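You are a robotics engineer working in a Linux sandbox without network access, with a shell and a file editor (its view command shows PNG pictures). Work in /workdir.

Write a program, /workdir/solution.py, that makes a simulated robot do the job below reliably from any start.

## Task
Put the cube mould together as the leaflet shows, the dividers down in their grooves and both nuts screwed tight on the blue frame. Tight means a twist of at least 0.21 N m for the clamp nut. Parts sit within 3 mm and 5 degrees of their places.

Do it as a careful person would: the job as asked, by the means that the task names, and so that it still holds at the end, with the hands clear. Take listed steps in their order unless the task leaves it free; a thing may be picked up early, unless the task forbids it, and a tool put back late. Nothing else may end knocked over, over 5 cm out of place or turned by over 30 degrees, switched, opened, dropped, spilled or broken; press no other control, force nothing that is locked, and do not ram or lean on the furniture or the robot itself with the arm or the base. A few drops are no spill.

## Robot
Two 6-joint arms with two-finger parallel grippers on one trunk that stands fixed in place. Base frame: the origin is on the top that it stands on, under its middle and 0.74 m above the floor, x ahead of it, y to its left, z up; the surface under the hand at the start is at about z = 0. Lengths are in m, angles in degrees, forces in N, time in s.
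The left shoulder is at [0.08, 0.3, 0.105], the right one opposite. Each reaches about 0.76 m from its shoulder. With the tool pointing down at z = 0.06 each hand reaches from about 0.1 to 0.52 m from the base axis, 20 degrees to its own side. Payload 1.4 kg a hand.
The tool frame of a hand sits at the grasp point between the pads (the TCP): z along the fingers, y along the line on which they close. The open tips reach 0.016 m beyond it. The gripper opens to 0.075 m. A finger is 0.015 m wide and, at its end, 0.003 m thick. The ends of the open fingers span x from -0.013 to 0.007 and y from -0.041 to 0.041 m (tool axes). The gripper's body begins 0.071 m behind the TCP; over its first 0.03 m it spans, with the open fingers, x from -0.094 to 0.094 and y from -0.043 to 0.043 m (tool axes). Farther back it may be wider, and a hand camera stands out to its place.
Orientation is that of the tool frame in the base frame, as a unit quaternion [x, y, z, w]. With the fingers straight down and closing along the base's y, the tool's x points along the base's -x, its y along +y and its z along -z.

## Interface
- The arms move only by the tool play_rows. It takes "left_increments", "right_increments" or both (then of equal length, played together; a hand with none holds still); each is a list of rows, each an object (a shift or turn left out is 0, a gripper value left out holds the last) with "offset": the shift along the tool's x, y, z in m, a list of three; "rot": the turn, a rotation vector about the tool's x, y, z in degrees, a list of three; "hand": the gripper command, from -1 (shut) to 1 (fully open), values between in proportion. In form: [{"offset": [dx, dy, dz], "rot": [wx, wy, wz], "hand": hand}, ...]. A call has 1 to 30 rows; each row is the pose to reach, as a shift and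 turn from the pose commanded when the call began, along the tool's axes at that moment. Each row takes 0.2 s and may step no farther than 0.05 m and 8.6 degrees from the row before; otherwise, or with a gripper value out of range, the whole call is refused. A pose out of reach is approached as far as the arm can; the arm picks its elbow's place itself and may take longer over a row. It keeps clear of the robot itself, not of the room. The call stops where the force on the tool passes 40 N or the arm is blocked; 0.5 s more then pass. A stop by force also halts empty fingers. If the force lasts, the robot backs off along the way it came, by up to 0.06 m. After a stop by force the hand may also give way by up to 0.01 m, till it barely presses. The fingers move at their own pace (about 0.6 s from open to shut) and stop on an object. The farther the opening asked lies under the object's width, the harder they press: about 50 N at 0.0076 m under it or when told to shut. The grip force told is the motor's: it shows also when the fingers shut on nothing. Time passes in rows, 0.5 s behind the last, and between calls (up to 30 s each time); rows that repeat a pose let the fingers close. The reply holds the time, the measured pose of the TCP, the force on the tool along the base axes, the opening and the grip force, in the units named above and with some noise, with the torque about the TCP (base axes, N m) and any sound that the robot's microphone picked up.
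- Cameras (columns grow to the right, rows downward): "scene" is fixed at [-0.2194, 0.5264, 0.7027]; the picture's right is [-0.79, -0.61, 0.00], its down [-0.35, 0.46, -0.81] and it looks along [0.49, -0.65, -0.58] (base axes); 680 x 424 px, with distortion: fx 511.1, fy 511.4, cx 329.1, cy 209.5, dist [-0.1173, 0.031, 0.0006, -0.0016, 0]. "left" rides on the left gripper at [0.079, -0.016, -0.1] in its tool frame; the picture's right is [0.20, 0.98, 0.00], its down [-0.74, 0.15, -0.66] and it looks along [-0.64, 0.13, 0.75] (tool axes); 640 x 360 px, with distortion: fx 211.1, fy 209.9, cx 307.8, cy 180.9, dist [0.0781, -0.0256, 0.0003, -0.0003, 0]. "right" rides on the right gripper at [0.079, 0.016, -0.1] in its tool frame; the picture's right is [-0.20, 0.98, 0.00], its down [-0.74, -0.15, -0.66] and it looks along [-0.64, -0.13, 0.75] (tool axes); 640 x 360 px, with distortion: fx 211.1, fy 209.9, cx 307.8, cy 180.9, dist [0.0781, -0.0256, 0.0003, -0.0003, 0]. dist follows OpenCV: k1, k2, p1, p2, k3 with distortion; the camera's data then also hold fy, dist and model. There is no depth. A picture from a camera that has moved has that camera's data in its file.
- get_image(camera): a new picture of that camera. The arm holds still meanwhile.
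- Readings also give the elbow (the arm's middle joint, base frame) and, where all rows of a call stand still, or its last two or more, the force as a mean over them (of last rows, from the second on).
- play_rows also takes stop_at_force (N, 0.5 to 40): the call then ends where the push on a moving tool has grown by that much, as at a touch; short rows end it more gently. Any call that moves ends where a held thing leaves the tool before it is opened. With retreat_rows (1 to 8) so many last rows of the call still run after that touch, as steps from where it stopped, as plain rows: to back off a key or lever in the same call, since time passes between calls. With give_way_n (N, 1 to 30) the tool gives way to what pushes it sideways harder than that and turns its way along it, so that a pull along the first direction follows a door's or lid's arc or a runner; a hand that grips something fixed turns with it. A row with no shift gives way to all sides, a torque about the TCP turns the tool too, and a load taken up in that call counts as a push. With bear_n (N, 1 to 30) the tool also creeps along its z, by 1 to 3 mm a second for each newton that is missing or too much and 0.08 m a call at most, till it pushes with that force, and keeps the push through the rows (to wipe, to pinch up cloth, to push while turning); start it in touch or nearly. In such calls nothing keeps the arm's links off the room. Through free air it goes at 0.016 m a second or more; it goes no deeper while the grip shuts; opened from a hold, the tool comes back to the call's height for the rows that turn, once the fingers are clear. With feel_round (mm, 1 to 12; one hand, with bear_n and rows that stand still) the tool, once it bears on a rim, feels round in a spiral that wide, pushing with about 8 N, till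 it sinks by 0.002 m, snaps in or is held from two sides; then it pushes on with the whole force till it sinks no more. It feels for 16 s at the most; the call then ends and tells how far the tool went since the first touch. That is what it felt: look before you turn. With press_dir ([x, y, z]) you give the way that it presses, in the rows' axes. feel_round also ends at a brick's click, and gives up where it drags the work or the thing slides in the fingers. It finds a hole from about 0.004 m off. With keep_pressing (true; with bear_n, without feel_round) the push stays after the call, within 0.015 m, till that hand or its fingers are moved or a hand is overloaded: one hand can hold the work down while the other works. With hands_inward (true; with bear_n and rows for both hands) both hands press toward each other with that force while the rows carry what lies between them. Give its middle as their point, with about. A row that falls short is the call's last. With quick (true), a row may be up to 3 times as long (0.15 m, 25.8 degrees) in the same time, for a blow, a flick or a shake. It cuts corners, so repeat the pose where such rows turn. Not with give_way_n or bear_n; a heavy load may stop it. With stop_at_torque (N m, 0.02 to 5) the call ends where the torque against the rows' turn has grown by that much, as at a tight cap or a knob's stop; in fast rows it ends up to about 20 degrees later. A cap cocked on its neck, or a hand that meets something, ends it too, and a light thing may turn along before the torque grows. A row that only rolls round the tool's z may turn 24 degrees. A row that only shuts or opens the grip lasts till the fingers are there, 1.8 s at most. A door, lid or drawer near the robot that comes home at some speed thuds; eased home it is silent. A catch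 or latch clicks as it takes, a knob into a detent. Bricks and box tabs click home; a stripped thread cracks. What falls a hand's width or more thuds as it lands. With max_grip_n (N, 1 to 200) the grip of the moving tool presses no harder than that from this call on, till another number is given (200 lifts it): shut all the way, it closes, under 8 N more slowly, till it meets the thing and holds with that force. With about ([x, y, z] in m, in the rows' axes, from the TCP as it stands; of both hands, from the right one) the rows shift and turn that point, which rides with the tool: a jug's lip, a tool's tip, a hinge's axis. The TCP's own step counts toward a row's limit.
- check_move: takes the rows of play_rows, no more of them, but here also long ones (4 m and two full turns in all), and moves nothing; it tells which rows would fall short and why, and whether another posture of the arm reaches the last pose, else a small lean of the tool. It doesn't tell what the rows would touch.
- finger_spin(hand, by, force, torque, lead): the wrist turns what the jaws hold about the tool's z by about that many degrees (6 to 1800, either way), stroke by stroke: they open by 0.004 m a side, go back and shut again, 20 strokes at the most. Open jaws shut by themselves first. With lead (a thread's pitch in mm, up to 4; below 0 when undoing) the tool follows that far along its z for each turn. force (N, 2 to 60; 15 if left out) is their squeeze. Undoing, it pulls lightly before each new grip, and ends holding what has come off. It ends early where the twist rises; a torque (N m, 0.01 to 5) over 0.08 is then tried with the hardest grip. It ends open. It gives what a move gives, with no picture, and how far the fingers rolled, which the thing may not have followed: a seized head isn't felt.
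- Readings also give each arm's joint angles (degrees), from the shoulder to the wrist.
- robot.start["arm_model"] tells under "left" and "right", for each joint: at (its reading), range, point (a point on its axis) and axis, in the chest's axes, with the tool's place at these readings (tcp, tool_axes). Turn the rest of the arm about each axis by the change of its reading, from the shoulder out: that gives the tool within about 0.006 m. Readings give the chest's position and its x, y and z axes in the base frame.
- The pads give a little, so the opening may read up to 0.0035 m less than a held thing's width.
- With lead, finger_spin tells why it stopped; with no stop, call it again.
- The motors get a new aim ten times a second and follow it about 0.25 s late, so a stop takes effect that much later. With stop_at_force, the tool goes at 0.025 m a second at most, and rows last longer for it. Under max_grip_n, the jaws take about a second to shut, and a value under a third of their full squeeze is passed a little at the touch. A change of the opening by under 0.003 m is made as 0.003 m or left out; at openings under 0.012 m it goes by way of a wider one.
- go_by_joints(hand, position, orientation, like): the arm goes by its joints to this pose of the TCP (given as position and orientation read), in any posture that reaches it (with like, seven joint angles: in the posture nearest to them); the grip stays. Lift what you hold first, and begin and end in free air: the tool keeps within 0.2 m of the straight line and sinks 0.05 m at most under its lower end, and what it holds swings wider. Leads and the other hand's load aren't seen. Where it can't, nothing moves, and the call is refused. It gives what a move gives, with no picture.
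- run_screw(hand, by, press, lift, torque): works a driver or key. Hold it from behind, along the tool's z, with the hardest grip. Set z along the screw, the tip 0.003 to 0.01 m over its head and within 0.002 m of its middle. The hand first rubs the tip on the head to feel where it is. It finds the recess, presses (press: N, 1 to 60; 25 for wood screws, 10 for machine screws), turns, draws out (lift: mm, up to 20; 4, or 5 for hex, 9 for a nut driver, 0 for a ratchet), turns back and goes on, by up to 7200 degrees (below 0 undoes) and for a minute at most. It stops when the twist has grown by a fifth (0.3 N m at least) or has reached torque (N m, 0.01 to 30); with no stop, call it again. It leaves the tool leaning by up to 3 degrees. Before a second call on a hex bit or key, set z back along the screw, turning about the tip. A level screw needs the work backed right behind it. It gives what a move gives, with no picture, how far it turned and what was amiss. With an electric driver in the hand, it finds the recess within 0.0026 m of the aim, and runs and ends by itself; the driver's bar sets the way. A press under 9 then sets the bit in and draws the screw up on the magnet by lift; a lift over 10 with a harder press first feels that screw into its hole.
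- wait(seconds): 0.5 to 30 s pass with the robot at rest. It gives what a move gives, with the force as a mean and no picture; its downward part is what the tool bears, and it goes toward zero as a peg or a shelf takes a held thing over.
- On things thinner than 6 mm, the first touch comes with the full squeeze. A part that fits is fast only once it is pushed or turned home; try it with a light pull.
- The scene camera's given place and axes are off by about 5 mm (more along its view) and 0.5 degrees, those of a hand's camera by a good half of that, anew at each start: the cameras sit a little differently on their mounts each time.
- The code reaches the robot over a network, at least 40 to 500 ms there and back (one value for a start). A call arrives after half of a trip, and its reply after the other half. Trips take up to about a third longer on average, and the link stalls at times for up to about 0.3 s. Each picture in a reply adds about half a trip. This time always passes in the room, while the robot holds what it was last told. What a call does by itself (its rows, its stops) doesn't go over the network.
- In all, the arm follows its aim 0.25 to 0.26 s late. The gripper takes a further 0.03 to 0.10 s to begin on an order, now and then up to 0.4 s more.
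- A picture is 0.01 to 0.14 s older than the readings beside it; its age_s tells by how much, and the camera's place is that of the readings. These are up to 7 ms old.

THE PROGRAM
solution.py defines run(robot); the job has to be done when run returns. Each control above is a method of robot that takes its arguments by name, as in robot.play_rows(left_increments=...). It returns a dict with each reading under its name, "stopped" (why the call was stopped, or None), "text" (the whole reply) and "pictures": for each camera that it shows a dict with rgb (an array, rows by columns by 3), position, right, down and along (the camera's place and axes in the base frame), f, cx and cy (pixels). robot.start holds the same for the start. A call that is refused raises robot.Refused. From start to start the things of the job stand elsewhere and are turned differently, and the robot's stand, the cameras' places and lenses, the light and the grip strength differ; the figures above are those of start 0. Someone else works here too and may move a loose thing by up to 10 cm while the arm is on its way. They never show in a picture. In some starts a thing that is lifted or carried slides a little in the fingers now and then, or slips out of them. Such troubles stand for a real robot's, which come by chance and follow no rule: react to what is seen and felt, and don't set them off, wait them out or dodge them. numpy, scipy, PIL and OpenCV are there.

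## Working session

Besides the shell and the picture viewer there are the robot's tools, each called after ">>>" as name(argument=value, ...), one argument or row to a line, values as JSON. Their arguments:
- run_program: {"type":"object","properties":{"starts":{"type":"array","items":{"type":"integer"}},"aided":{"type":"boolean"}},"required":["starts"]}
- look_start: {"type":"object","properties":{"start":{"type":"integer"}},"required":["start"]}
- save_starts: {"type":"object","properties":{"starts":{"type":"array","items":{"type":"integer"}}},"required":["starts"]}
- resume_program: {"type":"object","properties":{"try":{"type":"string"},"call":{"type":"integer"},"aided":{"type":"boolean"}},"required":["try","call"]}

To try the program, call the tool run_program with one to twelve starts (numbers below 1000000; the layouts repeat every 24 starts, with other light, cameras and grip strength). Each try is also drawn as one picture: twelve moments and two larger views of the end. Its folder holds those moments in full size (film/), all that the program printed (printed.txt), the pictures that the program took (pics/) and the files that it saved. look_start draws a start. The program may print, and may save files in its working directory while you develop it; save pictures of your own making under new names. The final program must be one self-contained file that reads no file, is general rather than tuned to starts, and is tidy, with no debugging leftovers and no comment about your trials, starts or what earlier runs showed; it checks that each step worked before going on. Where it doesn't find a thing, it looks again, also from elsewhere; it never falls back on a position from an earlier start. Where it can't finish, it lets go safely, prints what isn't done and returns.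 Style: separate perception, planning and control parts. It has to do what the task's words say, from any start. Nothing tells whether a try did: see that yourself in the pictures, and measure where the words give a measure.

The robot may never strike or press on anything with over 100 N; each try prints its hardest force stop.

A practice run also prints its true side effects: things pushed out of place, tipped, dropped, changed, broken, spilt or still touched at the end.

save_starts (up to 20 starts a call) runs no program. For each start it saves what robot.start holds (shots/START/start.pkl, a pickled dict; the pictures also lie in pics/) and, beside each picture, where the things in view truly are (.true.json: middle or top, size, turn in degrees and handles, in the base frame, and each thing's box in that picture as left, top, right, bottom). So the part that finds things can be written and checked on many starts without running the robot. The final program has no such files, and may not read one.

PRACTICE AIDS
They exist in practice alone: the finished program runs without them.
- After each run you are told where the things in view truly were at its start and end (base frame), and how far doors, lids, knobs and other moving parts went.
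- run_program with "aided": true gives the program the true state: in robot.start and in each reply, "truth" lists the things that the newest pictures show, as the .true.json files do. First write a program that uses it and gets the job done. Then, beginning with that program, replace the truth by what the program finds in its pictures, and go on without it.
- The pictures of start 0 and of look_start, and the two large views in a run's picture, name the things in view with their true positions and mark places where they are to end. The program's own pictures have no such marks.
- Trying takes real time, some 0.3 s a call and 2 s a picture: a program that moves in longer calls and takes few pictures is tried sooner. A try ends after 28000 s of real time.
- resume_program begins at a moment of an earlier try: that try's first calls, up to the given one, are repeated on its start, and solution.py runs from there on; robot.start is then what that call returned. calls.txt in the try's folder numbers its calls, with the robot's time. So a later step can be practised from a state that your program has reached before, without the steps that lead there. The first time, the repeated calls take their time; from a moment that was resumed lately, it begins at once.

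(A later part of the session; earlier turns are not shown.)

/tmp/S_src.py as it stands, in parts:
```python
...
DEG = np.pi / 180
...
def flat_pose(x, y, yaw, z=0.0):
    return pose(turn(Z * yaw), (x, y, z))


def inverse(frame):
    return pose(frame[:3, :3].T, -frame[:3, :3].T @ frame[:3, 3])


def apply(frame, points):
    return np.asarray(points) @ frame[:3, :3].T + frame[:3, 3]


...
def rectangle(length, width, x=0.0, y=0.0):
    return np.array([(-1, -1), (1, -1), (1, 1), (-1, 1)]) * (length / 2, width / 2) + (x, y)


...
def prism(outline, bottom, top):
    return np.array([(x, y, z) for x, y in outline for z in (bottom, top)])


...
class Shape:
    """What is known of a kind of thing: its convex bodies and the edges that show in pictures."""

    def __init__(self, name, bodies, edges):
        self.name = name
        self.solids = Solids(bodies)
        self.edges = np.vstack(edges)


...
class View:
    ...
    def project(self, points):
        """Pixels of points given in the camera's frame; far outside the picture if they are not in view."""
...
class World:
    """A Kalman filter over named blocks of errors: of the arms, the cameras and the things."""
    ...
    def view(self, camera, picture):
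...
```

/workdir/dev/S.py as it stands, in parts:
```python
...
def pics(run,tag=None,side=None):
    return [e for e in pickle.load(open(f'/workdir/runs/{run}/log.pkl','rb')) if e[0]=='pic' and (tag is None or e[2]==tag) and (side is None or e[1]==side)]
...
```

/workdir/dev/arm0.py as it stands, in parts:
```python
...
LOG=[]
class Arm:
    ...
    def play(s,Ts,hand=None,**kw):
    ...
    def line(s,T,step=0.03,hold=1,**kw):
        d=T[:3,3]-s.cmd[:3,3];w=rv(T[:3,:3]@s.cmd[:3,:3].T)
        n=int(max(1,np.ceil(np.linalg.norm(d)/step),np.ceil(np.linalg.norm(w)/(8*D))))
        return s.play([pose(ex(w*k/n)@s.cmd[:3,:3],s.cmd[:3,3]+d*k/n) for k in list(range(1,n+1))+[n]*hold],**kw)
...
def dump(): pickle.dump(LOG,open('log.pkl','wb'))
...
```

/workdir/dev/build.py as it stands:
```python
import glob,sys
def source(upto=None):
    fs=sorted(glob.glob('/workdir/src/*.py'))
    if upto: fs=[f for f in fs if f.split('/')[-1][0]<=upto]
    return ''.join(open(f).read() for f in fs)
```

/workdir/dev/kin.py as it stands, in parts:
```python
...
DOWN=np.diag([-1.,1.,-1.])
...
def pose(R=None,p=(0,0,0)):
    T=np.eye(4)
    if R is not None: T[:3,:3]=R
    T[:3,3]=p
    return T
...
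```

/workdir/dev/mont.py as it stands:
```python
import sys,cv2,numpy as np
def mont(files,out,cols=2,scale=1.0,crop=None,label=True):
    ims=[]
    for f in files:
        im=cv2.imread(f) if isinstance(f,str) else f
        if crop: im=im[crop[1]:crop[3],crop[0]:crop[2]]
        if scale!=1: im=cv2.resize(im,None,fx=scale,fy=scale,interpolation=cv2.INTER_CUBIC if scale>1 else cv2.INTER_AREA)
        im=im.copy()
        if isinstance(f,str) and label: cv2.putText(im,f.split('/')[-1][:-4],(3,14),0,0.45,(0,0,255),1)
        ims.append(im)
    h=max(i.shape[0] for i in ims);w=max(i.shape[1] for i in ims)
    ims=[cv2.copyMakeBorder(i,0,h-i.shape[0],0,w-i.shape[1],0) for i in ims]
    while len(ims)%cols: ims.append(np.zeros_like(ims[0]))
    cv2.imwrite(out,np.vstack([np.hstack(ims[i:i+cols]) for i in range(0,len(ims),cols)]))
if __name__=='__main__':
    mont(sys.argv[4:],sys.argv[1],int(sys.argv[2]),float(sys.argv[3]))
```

View /workdir/pics/m.png

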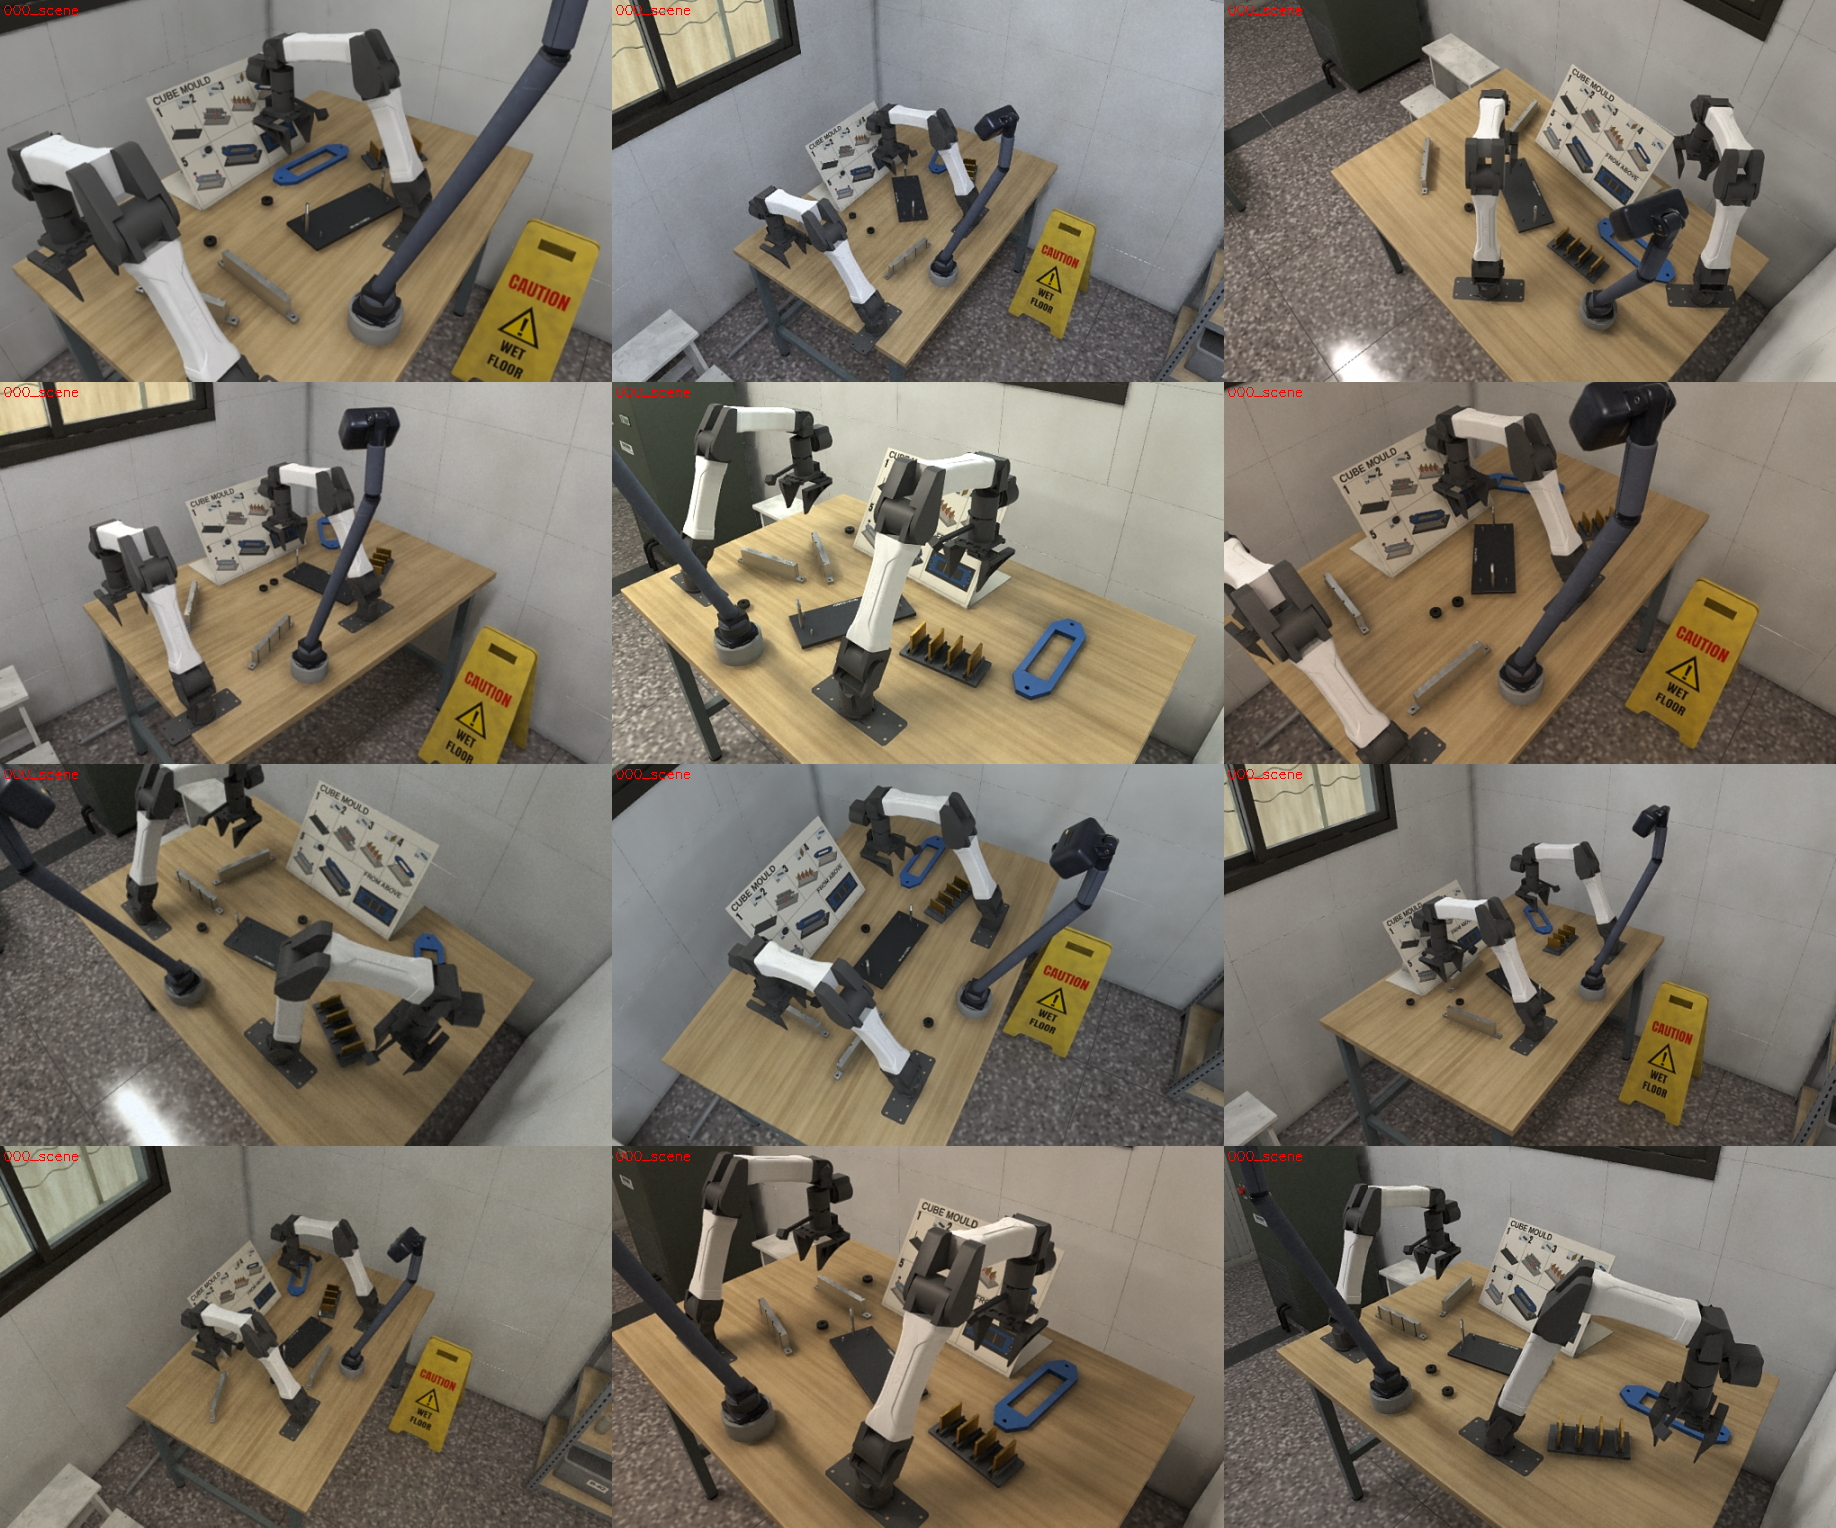

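View /workdir/pics/m2.png

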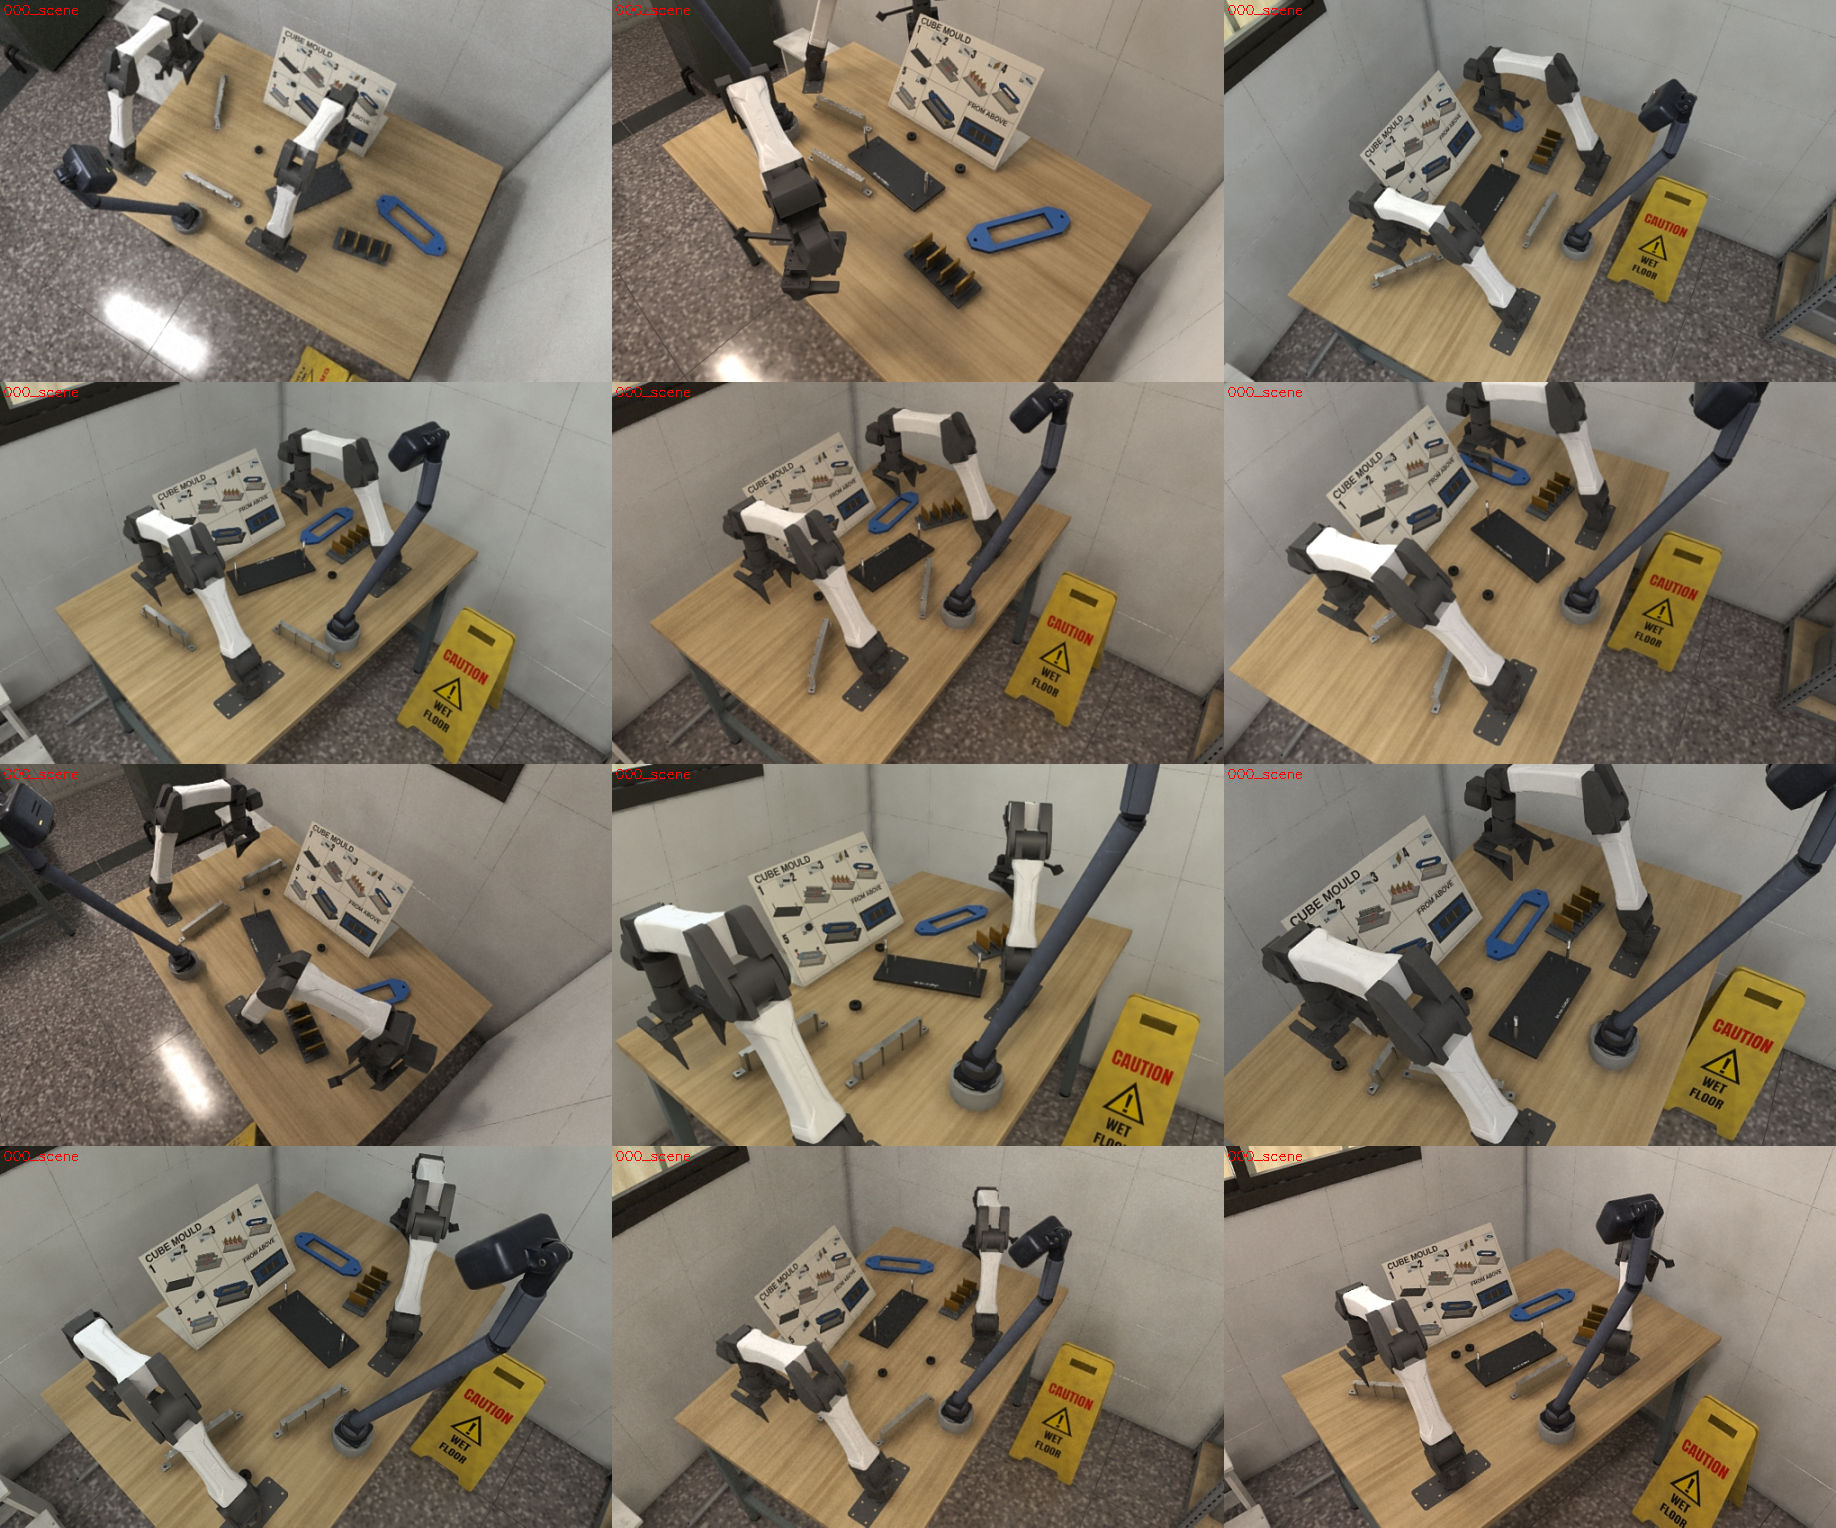

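```bash
cd /workdir; df -h . | tail -1; ls runs/006_start7 runs/006_start7/pics | head -40; head -12 runs/006_start7/calls.txt | cut -c1-200; python3 - <<'E'
import sys
sys.path.insert(0,'dev')
from S import *
e=pics('006_start7')[0]
f=sorted(glob.glob('runs/006_start7/pics/*.png'))
for g in f[:5]:
    im=cv2.imread(g)[:,:,::-1]
    print(g,im.shape==e[3]['rgb'].shape and np.abs(im.astype(int)-e[3]['rgb']).max())
print(e[3].keys())
for i in range(24):
    T=json.load(open(glob.glob(f'shots/{i}/pics/*scene.true.json')[0]))['things']
    print(i,[(t['name'][-7:],round(t['centre'][0],2),round(t['centre'][1],2),int(t['yaw'])) for t in T if t['name']!='mould divider'])
E
```

```text
/dev/vda        252G  1.8G   80G   3% /
runs/006_start7:
calls.txt
film
film.png
log.pkl
pics
printed.txt
solution.py

runs/006_start7/pics:
000_left.json
000_left.png
000_right.json
000_right.png
000_scene.json
000_scene.png
009_right.json
009_right.png
014_right.json
014_right.png
018_right.json
018_right.png
023_right.json
023_right.png
028_right.json
028_right.png
033_right.json
033_right.png
038_right.json
038_right.png
043_right.json
043_right.png
049_right.json
049_right.png
054_right.json
054_right.png
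059_right.json
059_right.png
063_right.json
063_right.png
1 1.5 s play_rows
2 3.4 s play_rows
3 5.1 s play_rows
4 7.0 s play_rows
5 10.7 s play_rows
6 12.1 s play_rows
7 12.5 s get_image
8 13.8 s play_rows
9 15.2 s play_rows
10 16.7 s play_rows
11 17.1 s get_image
12 18.3 s play_rows
runs/006_start7/pics/000_left.png 183
runs/006_start7/pics/000_right.png 150
runs/006_start7/pics/000_scene.png False
runs/006_start7/pics/009_right.png 0
runs/006_start7/pics/014_right.png 169
dict_keys(['position', 'right', 'down', 'along', 'f', 'cx', 'cy', 'fy', 'dist', 'model', 'age_s', 'rgb'])
0 [('ld base', 0.21, -0.24, -106), ('ed wall', 0.31, 0.18, 15), ('ed wall', 0.23, 0.07, -7), ('g frame', 0.41, -0.39, -100), ('amp nut', 0.41, 0.03, -39), ('amp nut', 0.4, -0.17, 137), ('leaflet', 0.6, -0.26, -91), (' holder', 0.24, -0.56, -126)]
1 [('ld base', 0.33, -0.27, 133), ('ed wall', 0.5, 0.12, -15), ('ed wall', 0.14, 0.01, -99), ('g frame', 0.38, -0.6, -72), ('amp nut', 0.45, -0.04, -11), ('amp nut', 0.34, -0.02, 24), ('leaflet', 0.6, -0.25, -90), (' holder', 0.2, -0.52, -67)]
2 [('ld base', 0.4, 0.22, 22), ('ed wall', 0.71, 0.23, 153), ('ed wall', 0.49, 0.54, -175), ('g frame', 0.2, -0.12, -135), ('amp nut', 0.33, 0.38, 43), ('amp nut', 0.59, 0.32, 46), ('leaflet', 0.54, -0.03, -138), (' holder', 0.17, 0.05, -132)]
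3 [('ld base', 0.27, -0.32, 8), ('ed wall', 0.44, 0.09, -39), ('ed wall', 0.14, 0.01, -70), ('g frame', 0.53, -0.6, -39), ('amp nut', 0.38, -0.14, -175), ('amp nut', 0.39, -0.2, 111), ('leaflet', 0.6, -0.25, -88), (' holder', 0.21, -0.53, -66)]
4 [('ld base', 0.24, -0.1, 157), ('ed wall', 0.35, 0.14, -119), ('ed wall', 0.23, 0.21, 104), ('g frame', 0.42, -0.51, -176), ('amp nut', 0.52, 0.21, 15), ('amp nut', 0.09, 0.13, 178), (' holder', 0.27, -0.35, -81), ('leaflet', 0.55, -0.08, -93)]
5 [('ld base', 0.31, -0.27, 131), ('ed wall', 0.49, 0.11, 170), ('ed wall', 0.13, 0.09, 86), ('g frame', 0.47, -0.59, 26), ('amp nut', 0.29, -0.02, 34), ('amp nut', 0.27, -0.08, -156), ('leaflet', 0.57, -0.24, -90), (' holder', 0.16, -0.54, -124)]
6 [('ld base', 0.26, -0.07, -76), ('ed wall', 0.41, 0.24, 169), ('ed wall', 0.23, 0.26, -88), ('g frame', 0.5, -0.42, -143), ('amp nut', 0.16, 0.14, -92), ('amp nut', 0.39, -0.05, -168), (' holder', 0.2, -0.36, -113), ('leaflet', 0.6, -0.06, -89)]
7 [('ld base', 0.3, -0.07, -95), ('ed wall', 0.23, 0.26, 85), ('ed wall', 0.44, 0.27, -4), ('g frame', 0.37, -0.45, -92), ('amp nut', 0.41, -0.09, 112), ('amp nut', 0.09, 0.12, 162), (' holder', 0.22, -0.32, -103), ('leaflet', 0.6, -0.04, -93)]
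8 [('ld base', 0.24, 0.12, 160), ('ed wall', 0.45, 0.17, 97), ('ed wall', 0.25, 0.38, 4), ('g frame', 0.46, -0.37, 138), ('amp nut', 0.51, 0.41, 156), ('amp nut', 0.36, 0.31, 3), (' holder', 0.26, -0.24, -90), ('leaflet', 0.6, 0.15, -88)]
9 [('ld base', 0.24, -0.02, 83), ('ed wall', 0.37, 0.38, 113), ('ed wall', 0.11, 0.06, 95), ('g frame', 0.46, -0.37, -71), ('amp nut', 0.23, 0.21, -41), ('amp nut', 0.4, 0.09, -95), (' holder', 0.25, -0.28, -73), ('leaflet', 0.56, 0.0, -90)]
10 [('ld base', 0.29, -0.06, 72), ('ed wall', 0.42, 0.21, 89), ('ed wall', 0.22, 0.23, -106), ('g frame', 0.47, -0.38, -3), ('amp nut', 0.31, 0.15, 120), ('amp nut', 0.55, 0.23, 31), (' holder', 0.26, -0.37, -95), ('leaflet', 0.57, -0.1, -92)]
11 [('ld base', 0.3, -0.1, 101), ('ed wall', 0.45, 0.23, -162), ('ed wall', 0.22, 0.25, -88), ('g frame', 0.39, -0.56, -90), ('amp nut', 0.14, 0.01, -24), ('amp nut', 0.1, -0.09, -133), (' holder', 0.19, -0.45, -59), ('leaflet', 0.55, -0.06, -98)]
12 [('ld base', 0.29, -0.29, 145), ('ed wall', 0.44, 0.15, 25), ('ed wall', 0.13, -0.01, -90), ('g frame', 0.35, -0.65, -104), ('amp nut', 0.34, -0.07, -19), ('amp nut', 0.1, -0.17, 20), ('leaflet', 0.6, -0.19, -93), (' holder', 0.2, -0.54, -80)]
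13 [('ld base', 0.34, -0.17, -49), ('ed wall', 0.17, 0.06, 144), ('ed wall', 0.18, -0.18, 141), ('g frame', 0.64, -0.38, 14), ('amp nut', 0.39, -0.04, -75), ('amp nut', 0.52, -0.17, -2), ('leaflet', 0.53, 0.04, -45), (' holder', 0.44, -0.48, -51)]
14 [('ld base', 0.34, -0.03, -90), ('ed wall', 0.42, 0.31, -127), ('ed wall', 0.14, -0.04, 88), ('g frame', 0.5, -0.43, -31), ('amp nut', 0.33, 0.18, 15), ('amp nut', 0.38, -0.23, 151), (' holder', 0.24, -0.3, -87), ('leaflet', 0.59, -0.06, -90)]
15 [('ld base', 0.35, -0.05, 71), ('ed wall', 0.38, 0.34, -173), ('ed wall', 0.05, 0.1, -172), ('g frame', 0.39, -0.37, 93), ('amp nut', 0.46, 0.2, 171), ('amp nut', 0.19, -0.17, -149), (' holder', 0.25, -0.33, -89), ('leaflet', 0.59, -0.05, -90)]
16 [('ld base', 0.29, -0.07, 81), ('ed wall', 0.13, -0.03, 119), ('ed wall', 0.22, 0.34, 121), ('g frame', 0.44, -0.28, -87), ('amp nut', 0.37, 0.18, -24), ('amp nut', 0.29, 0.14, -118), (' holder', 0.29, -0.35, -119), ('leaflet', 0.6, -0.05, -90)]
17 [('ld base', 0.24, -0.12, 161), ('ed wall', 0.39, 0.21, 70), ('ed wall', 0.21, 0.29, 103), ('g frame', 0.46, -0.39, 174), ('amp nut', 0.35, 0.05, -42), ('amp nut', 0.23, 0.07, 164), (' holder', 0.23, -0.34, -99), ('leaflet', 0.56, -0.07, -91)]
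18 [('ld base', 0.28, -0.09, -105), ('ed wall', 0.15, 0.13, -172), ('ed wall', 0.46, 0.19, -2), ('g frame', 0.4, -0.47, -21), ('amp nut', 0.41, -0.23, 21), ('amp nut', 0.41, 0.11, 127), (' holder', 0.17, -0.43, -107)]
19 [('ld base', 0.28, -0.27, -160), ('ed wall', 0.38, 0.14, -98), ('ed wall', 0.19, 0.02, -97), ('g frame', 0.39, -0.56, -109), ('amp nut', 0.35, -0.06, -129), ('amp nut', 0.47, -0.29, -154), (' holder', 0.2, -0.51, -117)]
20 [('ld base', 0.18, -0.04, -90), ('ed wall', 0.38, 0.22, -84), ('ed wall', 0.23, 0.23, 18), ('g frame', 0.35, -0.22, -87), ('amp nut', 0.34, 0.04, 18), ('amp nut', 0.47, 0.32, -126), (' holder', 0.23, -0.32, -96), ('leaflet', 0.55, 0.02, -92)]
21 [('ld base', 0.29, -0.2, -10), ('ed wall', 0.27, 0.24, 80), ('ed wall', 0.12, 0.01, -105), ('g frame', 0.45, -0.48, 177), ('amp nut', 0.13, 0.24, -20), ('amp nut', 0.4, 0.24, 22), (' holder', 0.24, -0.41, -85)]
22 [('ld base', 0.38, -0.26, 91), ('ed wall', 0.35, 0.11, 103), ('ed wall', 0.12, 0.08, 78), ('g frame', 0.53, -0.52, -157), ('amp nut', 0.27, -0.03, 74), ('amp nut', 0.17, -0.15, -121), (' holder', 0.23, -0.45, -92), ('leaflet', 0.58, -0.11, -85)]
23 [('ld base', 0.3, -0.09, -94), ('ed wall', 0.41, 0.28, -135), ('ed wall', 0.16, -0.1, 87), ('g frame', 0.44, -0.36, -95), ('amp nut', 0.42, 0.03, 173), ('amp nut', 0.42, -0.02, 163), (' holder', 0.23, -0.39, -67), ('leaflet', 0.61, -0.1, -90)]
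```

```bash
cd /workdir; python3 - <<'E'
import sys
sys.path.insert(0,'dev')
from S import *
ims=[]
for i in (13,6,7,2):
    d=pickle.load(open(f'shots/{i}/start.pkl','rb'))
    T=json.load(open(glob.glob(f'shots/{i}/pics/*scene.true.json')[0]))['things']
    t=[t for t in T if t['name']=='leaflet'][0]
    w=World();v=w.view('scene',d['pictures']['scene'])
    F=flat_pose(t['centre'][0],t['centre'][1],t['yaw']*DEG)
    P=prism(rectangle(0.42,0.193),0,0.265)
    px=v.project(apply(inverse(v.told)@F,P))
    k=2.5
    im=cv2.resize(d['pictures']['scene']['rgb'][:,:,::-1],None,fx=k,fy=k,interpolation=cv2.INTER_CUBIC)
    for a,b in [(0,1),(2,3),(4,5),(6,7),(0,2),(2,4),(4,6),(6,0),(1,3),(3,5),(5,7),(7,1)]:
        cv2.line(im,tuple(((px[a]+.5)*k).astype(int)),tuple(((px[b]+.5)*k).astype(int)),(0,0,255),1)
    for j,p in enumerate(px): cv2.putText(im,str(j),tuple((p*k).astype(int)),0,0.5,(255,0,0),1)
    c=px.mean(0)*k;x0=int(max(0,c[0]-350));y0=int(max(0,c[1]-280))
    ims.append(im[y0:y0+560,x0:x0+700]);print(t)
print(P)
mont(ims,'pics/m.png',2)
E
```

```text
{'name': 'leaflet', 'centre': [0.533, 0.038, 0.133], 'size': [0.42, 0.193, 0.265], 'yaw': -45.0, 'tilt': 0, 'foot_top_z': [0.0, 0.265], 'box': [306, 15, 483, 191]}
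{'name': 'leaflet', 'centre': [0.605, -0.058, 0.133], 'size': [0.42, 0.193, 0.265], 'yaw': -89.0, 'tilt': 0, 'foot_top_z': [0.0, 0.265], 'box': [317, 18, 490, 196]}
{'name': 'leaflet', 'centre': [0.601, -0.037, 0.133], 'size': [0.42, 0.193, 0.265], 'yaw': -93.0, 'tilt': 0, 'foot_top_z': [0.0, 0.265], 'box': [125, 57, 282, 217]}
{'name': 'leaflet', 'centre': [0.535, -0.027, 0.133], 'size': [0.42, 0.193, 0.265], 'yaw': -138.0, 'tilt': 0, 'foot_top_z': [0.0, 0.265], 'box': [345, 71, 501, 234]}
[[-0.21   -0.0965  0.    ]
 [-0.21   -0.0965  0.265 ]
 [ 0.21   -0.0965  0.    ]
 [ 0.21   -0.0965  0.265 ]
 [ 0.21    0.0965  0.    ]
 [ 0.21    0.0965  0.265 ]
 [-0.21    0.0965  0.    ]
 [-0.21    0.0965  0.265 ]]
```

View /workdir/pics/m.png

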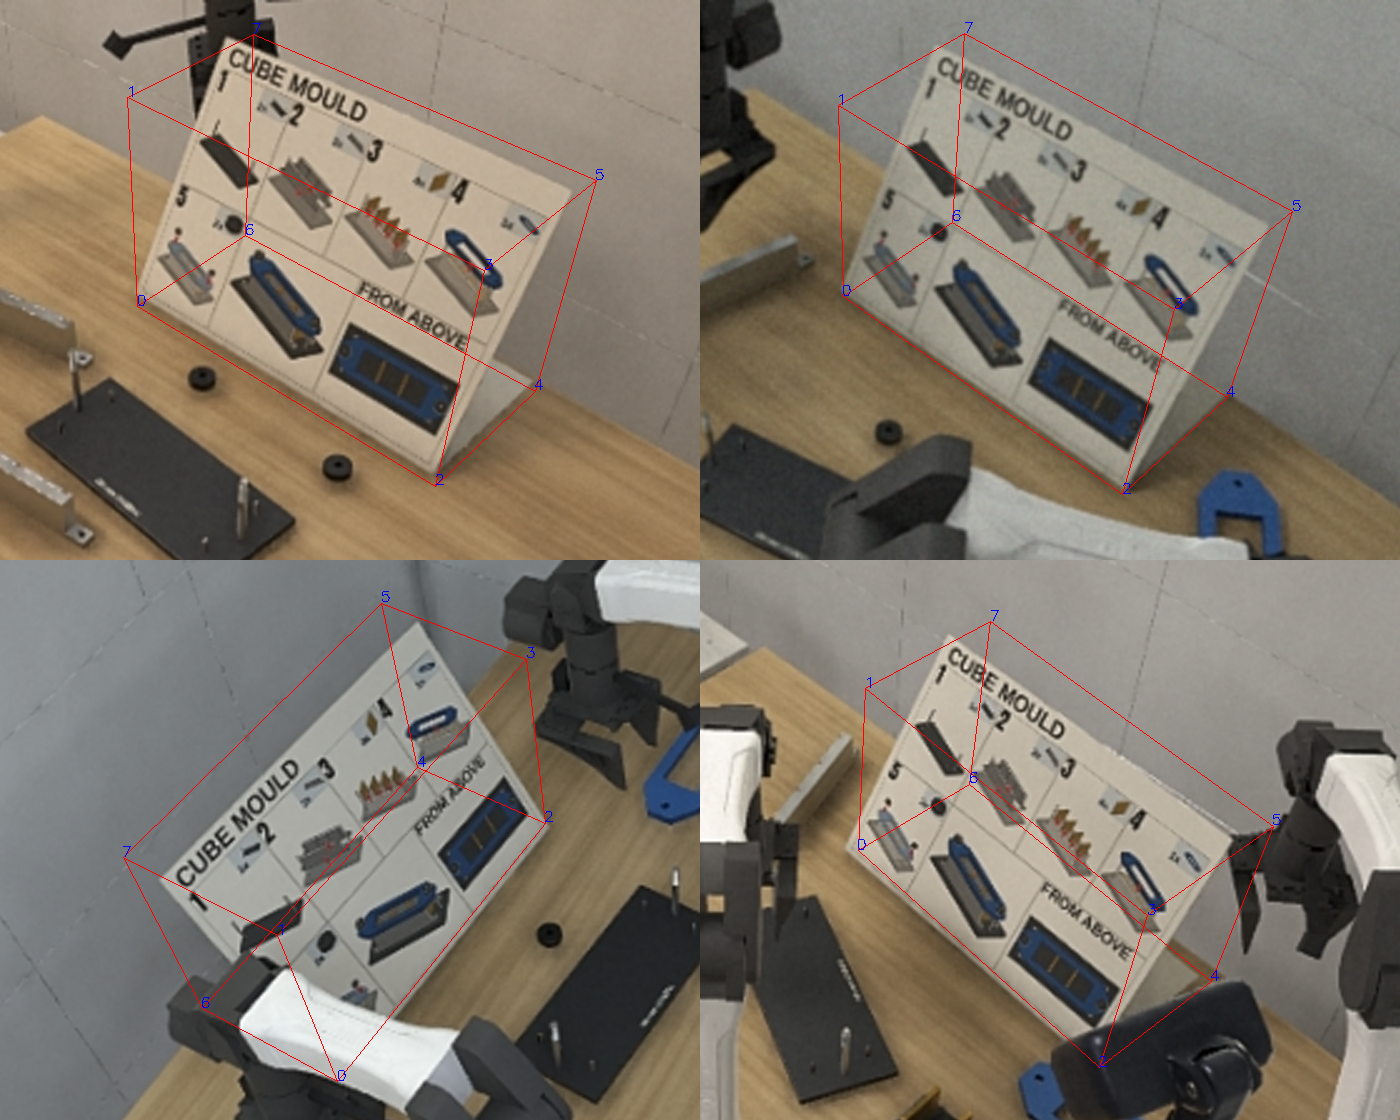

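```bash
cd /workdir; cat > /tmp/exp.py <<'E'
def run(robot):
    A=Arm(robot,'left')
    try:
        T=pose(DOWN,(0.33,0.42,0.10))
        A.line(T,hold=3)
        def step(d,hold=0,tag='',**kw):
            T=A.cmd.copy();T[:3,3]+=np.array(d)*1e-3
            A.play([T]*(1+hold),**kw);LOG.append(('tag',tag))
        for ax in range(3):
            for s in [0.5]*6+[-0.5]*12+[0.5]*6:
                step(np.eye(3)[ax]*s,tag=f'step{ax}')
        for ax in range(3):
            for s in [3,0,-3,0,-3,0,3,0]:
                step(np.eye(3)[ax]*s,tag=f'big{ax}')
        A.play([A.cmd]*4,hand=-1)
        A.line(pose(DOWN,(0.33,0.42,0.04)),hold=2)
        for k in range(40):
            step((0,0,-1.5),tag='down')
            if A.last['stopped'] or A.last['left_ft_force'][2]>22 or A.last['left_ft_force'][2]<-22: break
        for s in [1]*5+[-1]*10+[1]*5: step((0,s,0),tag='slide')
        for k in range(10): step((0,0,1.5),tag='up')
        A.play([A.cmd]*5,bear_n=8);print(A.last['text'])
        A.play([A.cmd]*2);print(A.last['text'])
        step((0,0,15),hold=2,tag='after');print(A.last['text'])
        step((0,0,-30),tag='force',stop_at_force=6);print(A.last['text'])
        step((0,0,15),hold=2,tag='after');print(A.last['text'])
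    finally: dump()
E
cat dev/kin.py dev/arm0.py /tmp/exp.py > solution.py; head -8 solution.py
```

```text
import numpy as np, cv2, pickle, time
from scipy.spatial.transform import Rotation as Rot
np.set_printoptions(precision=4,suppress=True,linewidth=160)
DOWN=np.diag([-1.,1.,-1.])
D=np.pi/180
def rot(ax,a):
    c,s=np.cos(a),np.sin(a)
    if ax==0: return np.array([[1,0,0],[0,c,-s],[0,s,c]])
```

>>> run_program(
  starts=[7],
  aided=true,
)

```text
start 7: the program ran to its end; ended at 192 s after 174 calls; force stops 0; side effects: none; picture: runs/007_start7/film.png
truly, at the start (base frame, m): mould base middle [0.304, -0.065, 0.047], turned -95.0 degrees; grooved wall middle [0.232, 0.256, 0.025], turned 85.0 degrees; grooved wall middle [0.44, 0.267, 0.025], turned -4.0 degrees; mould divider middle [0.232, -0.255, 0.035], turned -103.0 degrees; mould divider middle [0.222, -0.298, 0.035], turned -103.0 degrees; mould divider middle [0.212, -0.341, 0.035], turned -103.0 degrees; mould divider middle [0.202, -0.384, 0.035], turned -103.0 degrees; filling frame middle [0.374, -0.45, 0.006], turned -92.0 degrees; clamp nut middle [0.409, -0.094, 0.008], turned 112.0 degrees; clamp nut middle [0.091, 0.116, 0.008], turned 162.0 degrees; divider holder middle [0.217, -0.32, 0.011], turned -103.0 degrees; leaflet middle [0.601, -0.037, 0.133], turned -93.0 degrees
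truly, at the end (base frame, m): mould base middle [0.304, -0.065, 0.047], turned -95.0 degrees; grooved wall middle [0.232, 0.256, 0.025], turned 85.0 degrees; grooved wall middle [0.44, 0.267, 0.025], turned -4.0 degrees; mould divider middle [0.232, -0.255, 0.035], turned -103.0 degrees; mould divider middle [0.222, -0.298, 0.035], turned -103.0 degrees; mould divider middle [0.212, -0.341, 0.035], turned -103.0 degrees; mould divider middle [0.202, -0.384, 0.035], turned -103.0 degrees; filling frame middle [0.374, -0.45, 0.006], turned -92.0 degrees; clamp nut middle [0.409, -0.094, 0.008], turned 112.0 degrees; clamp nut middle [0.091, 0.116, 0.008], turned 162.0 degrees; divider holder middle [0.217, -0.32, 0.011], turned -103.0 degrees; leaflet middle [0.601, -0.037, 0.133], turned -93.0 degrees
ow: [0.1558, 0.3361, 0.356]
right_position: [0.3981, -0.2964, 0.118]
right_orientation: [0.001, 1.0, 0.003, -0.017]
right_ft_force: [-0.5, 0.4, 0.2]
right_mean force: [-0.09, 0.04, 0.18]
right_moment: [-0.01, 0.0, 0.02]
right_finger_gap: 0.0749
right_finger_force: 0.1
right_joint angles: [0.4, 26.7, 0.0, 73.5, 81.8, 89.7, 0.4]
right_elbow: [0.1991, -0.2991, 0.3411]
left joints allow a turn about the tool's z of: [100.0, -140.0]
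chest position: [-0.0, -0.0001, 0.1051]
chest axes: [[1.0, 0.0, 0.0], [0.0, 1.0, 0.0], [0.0, 0.0, 1.0]]
STOP stopped in row 1 (left hand): the force on the tool changed by as much as was asked; the commanded pose now lies on the row's line, as far along as the tool got []
clock: 190.4
left_position: [0.3271, 0.4181, 0.0143]
left_orientation: [0.0, 1.0, 0.003, -0.004]
left_ft_force: [-1.0, -1.1, 1.8]
left_moment: [0.05, -0.01, 0.02]
left_finger_gap: 0.0
left_finger_force: 39.3
left_joint angles: [-20.5, 18.4, 0.0, 109.0, 53.0, 90.4, -20.5]
left_elbow: [0.1568, 0.3361, 0.3559]
right_position: [0.3981, -0.2964, 0.118]
right_orientation: [0.001, 1.0, 0.003, -0.017]
right_ft_force: [-0.5, -0.2, 0.6]
right_moment: [0.02, -0.01, -0.01]
right_finger_gap: 0.0749
right_finger_force: 0.1
right_joint angles: [0.4, 26.7, 0.0, 73.5, 81.8, 89.7, 0.4]
right_elbow: [0.1991, -0.2991, 0.3411]
left joints allow a turn about the tool's z of: [100.0, -140.0]
chest position: [-0.0, -0.0001, 0.1051]
chest axes: [[1.0, 0.0, 0.0], [0.0, 1.0, 0.0], [0.0, 0.0, 1.0]]
stopped in row 1 (left hand): the force on the tool changed by as much as was asked; the commanded pose now lies on the row's line, as far along as the tool got
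clock: 191.9
left_position: [0.3297, 0.4193, 0.0256]
left_orientation: [0.0, 1.0, 0.003, -0.005]
left_ft_force: [-0.4, 0.3, -1.4]
left_mean force: [0.14, -0.25, -1.45]
left_moment: [0.02, 0.01, -0.01]
left_finger_gap: 0.0
left_finger_force: 39.3
left_joint angles: [-20.6, 18.1, 0.0, 106.7, 55.6, 90.5, -20.6]
left_elbow: [0.156, 0.3361, 0.3561]
right_position: [0.3981, -0.2964, 0.118]
right_orientation: [0.001, 1.0, 0.003, -0.017]
right_ft_force: [0.3, 0.1, 0.7]
right_mean force: [0.1, -0.18, -0.1]
right_moment: [0.02, 0.02, 0.01]
right_finger_gap: 0.0749
right_finger_force: 0.0
right_joint angles: [0.4, 26.7, 0.0, 73.5, 81.8, 89.7, 0.4]
right_elbow: [0.1991, -0.2991, 0.3411]
left joints allow a turn about the tool's z of: [100.0, -140.0]
chest position: [-0.0, -0.0001, 0.1051]
chest axes: [[1.0, 0.0, 0.0], [0.0, 1.0, 0.0], [0.0, 0.0, 1.0]]
```

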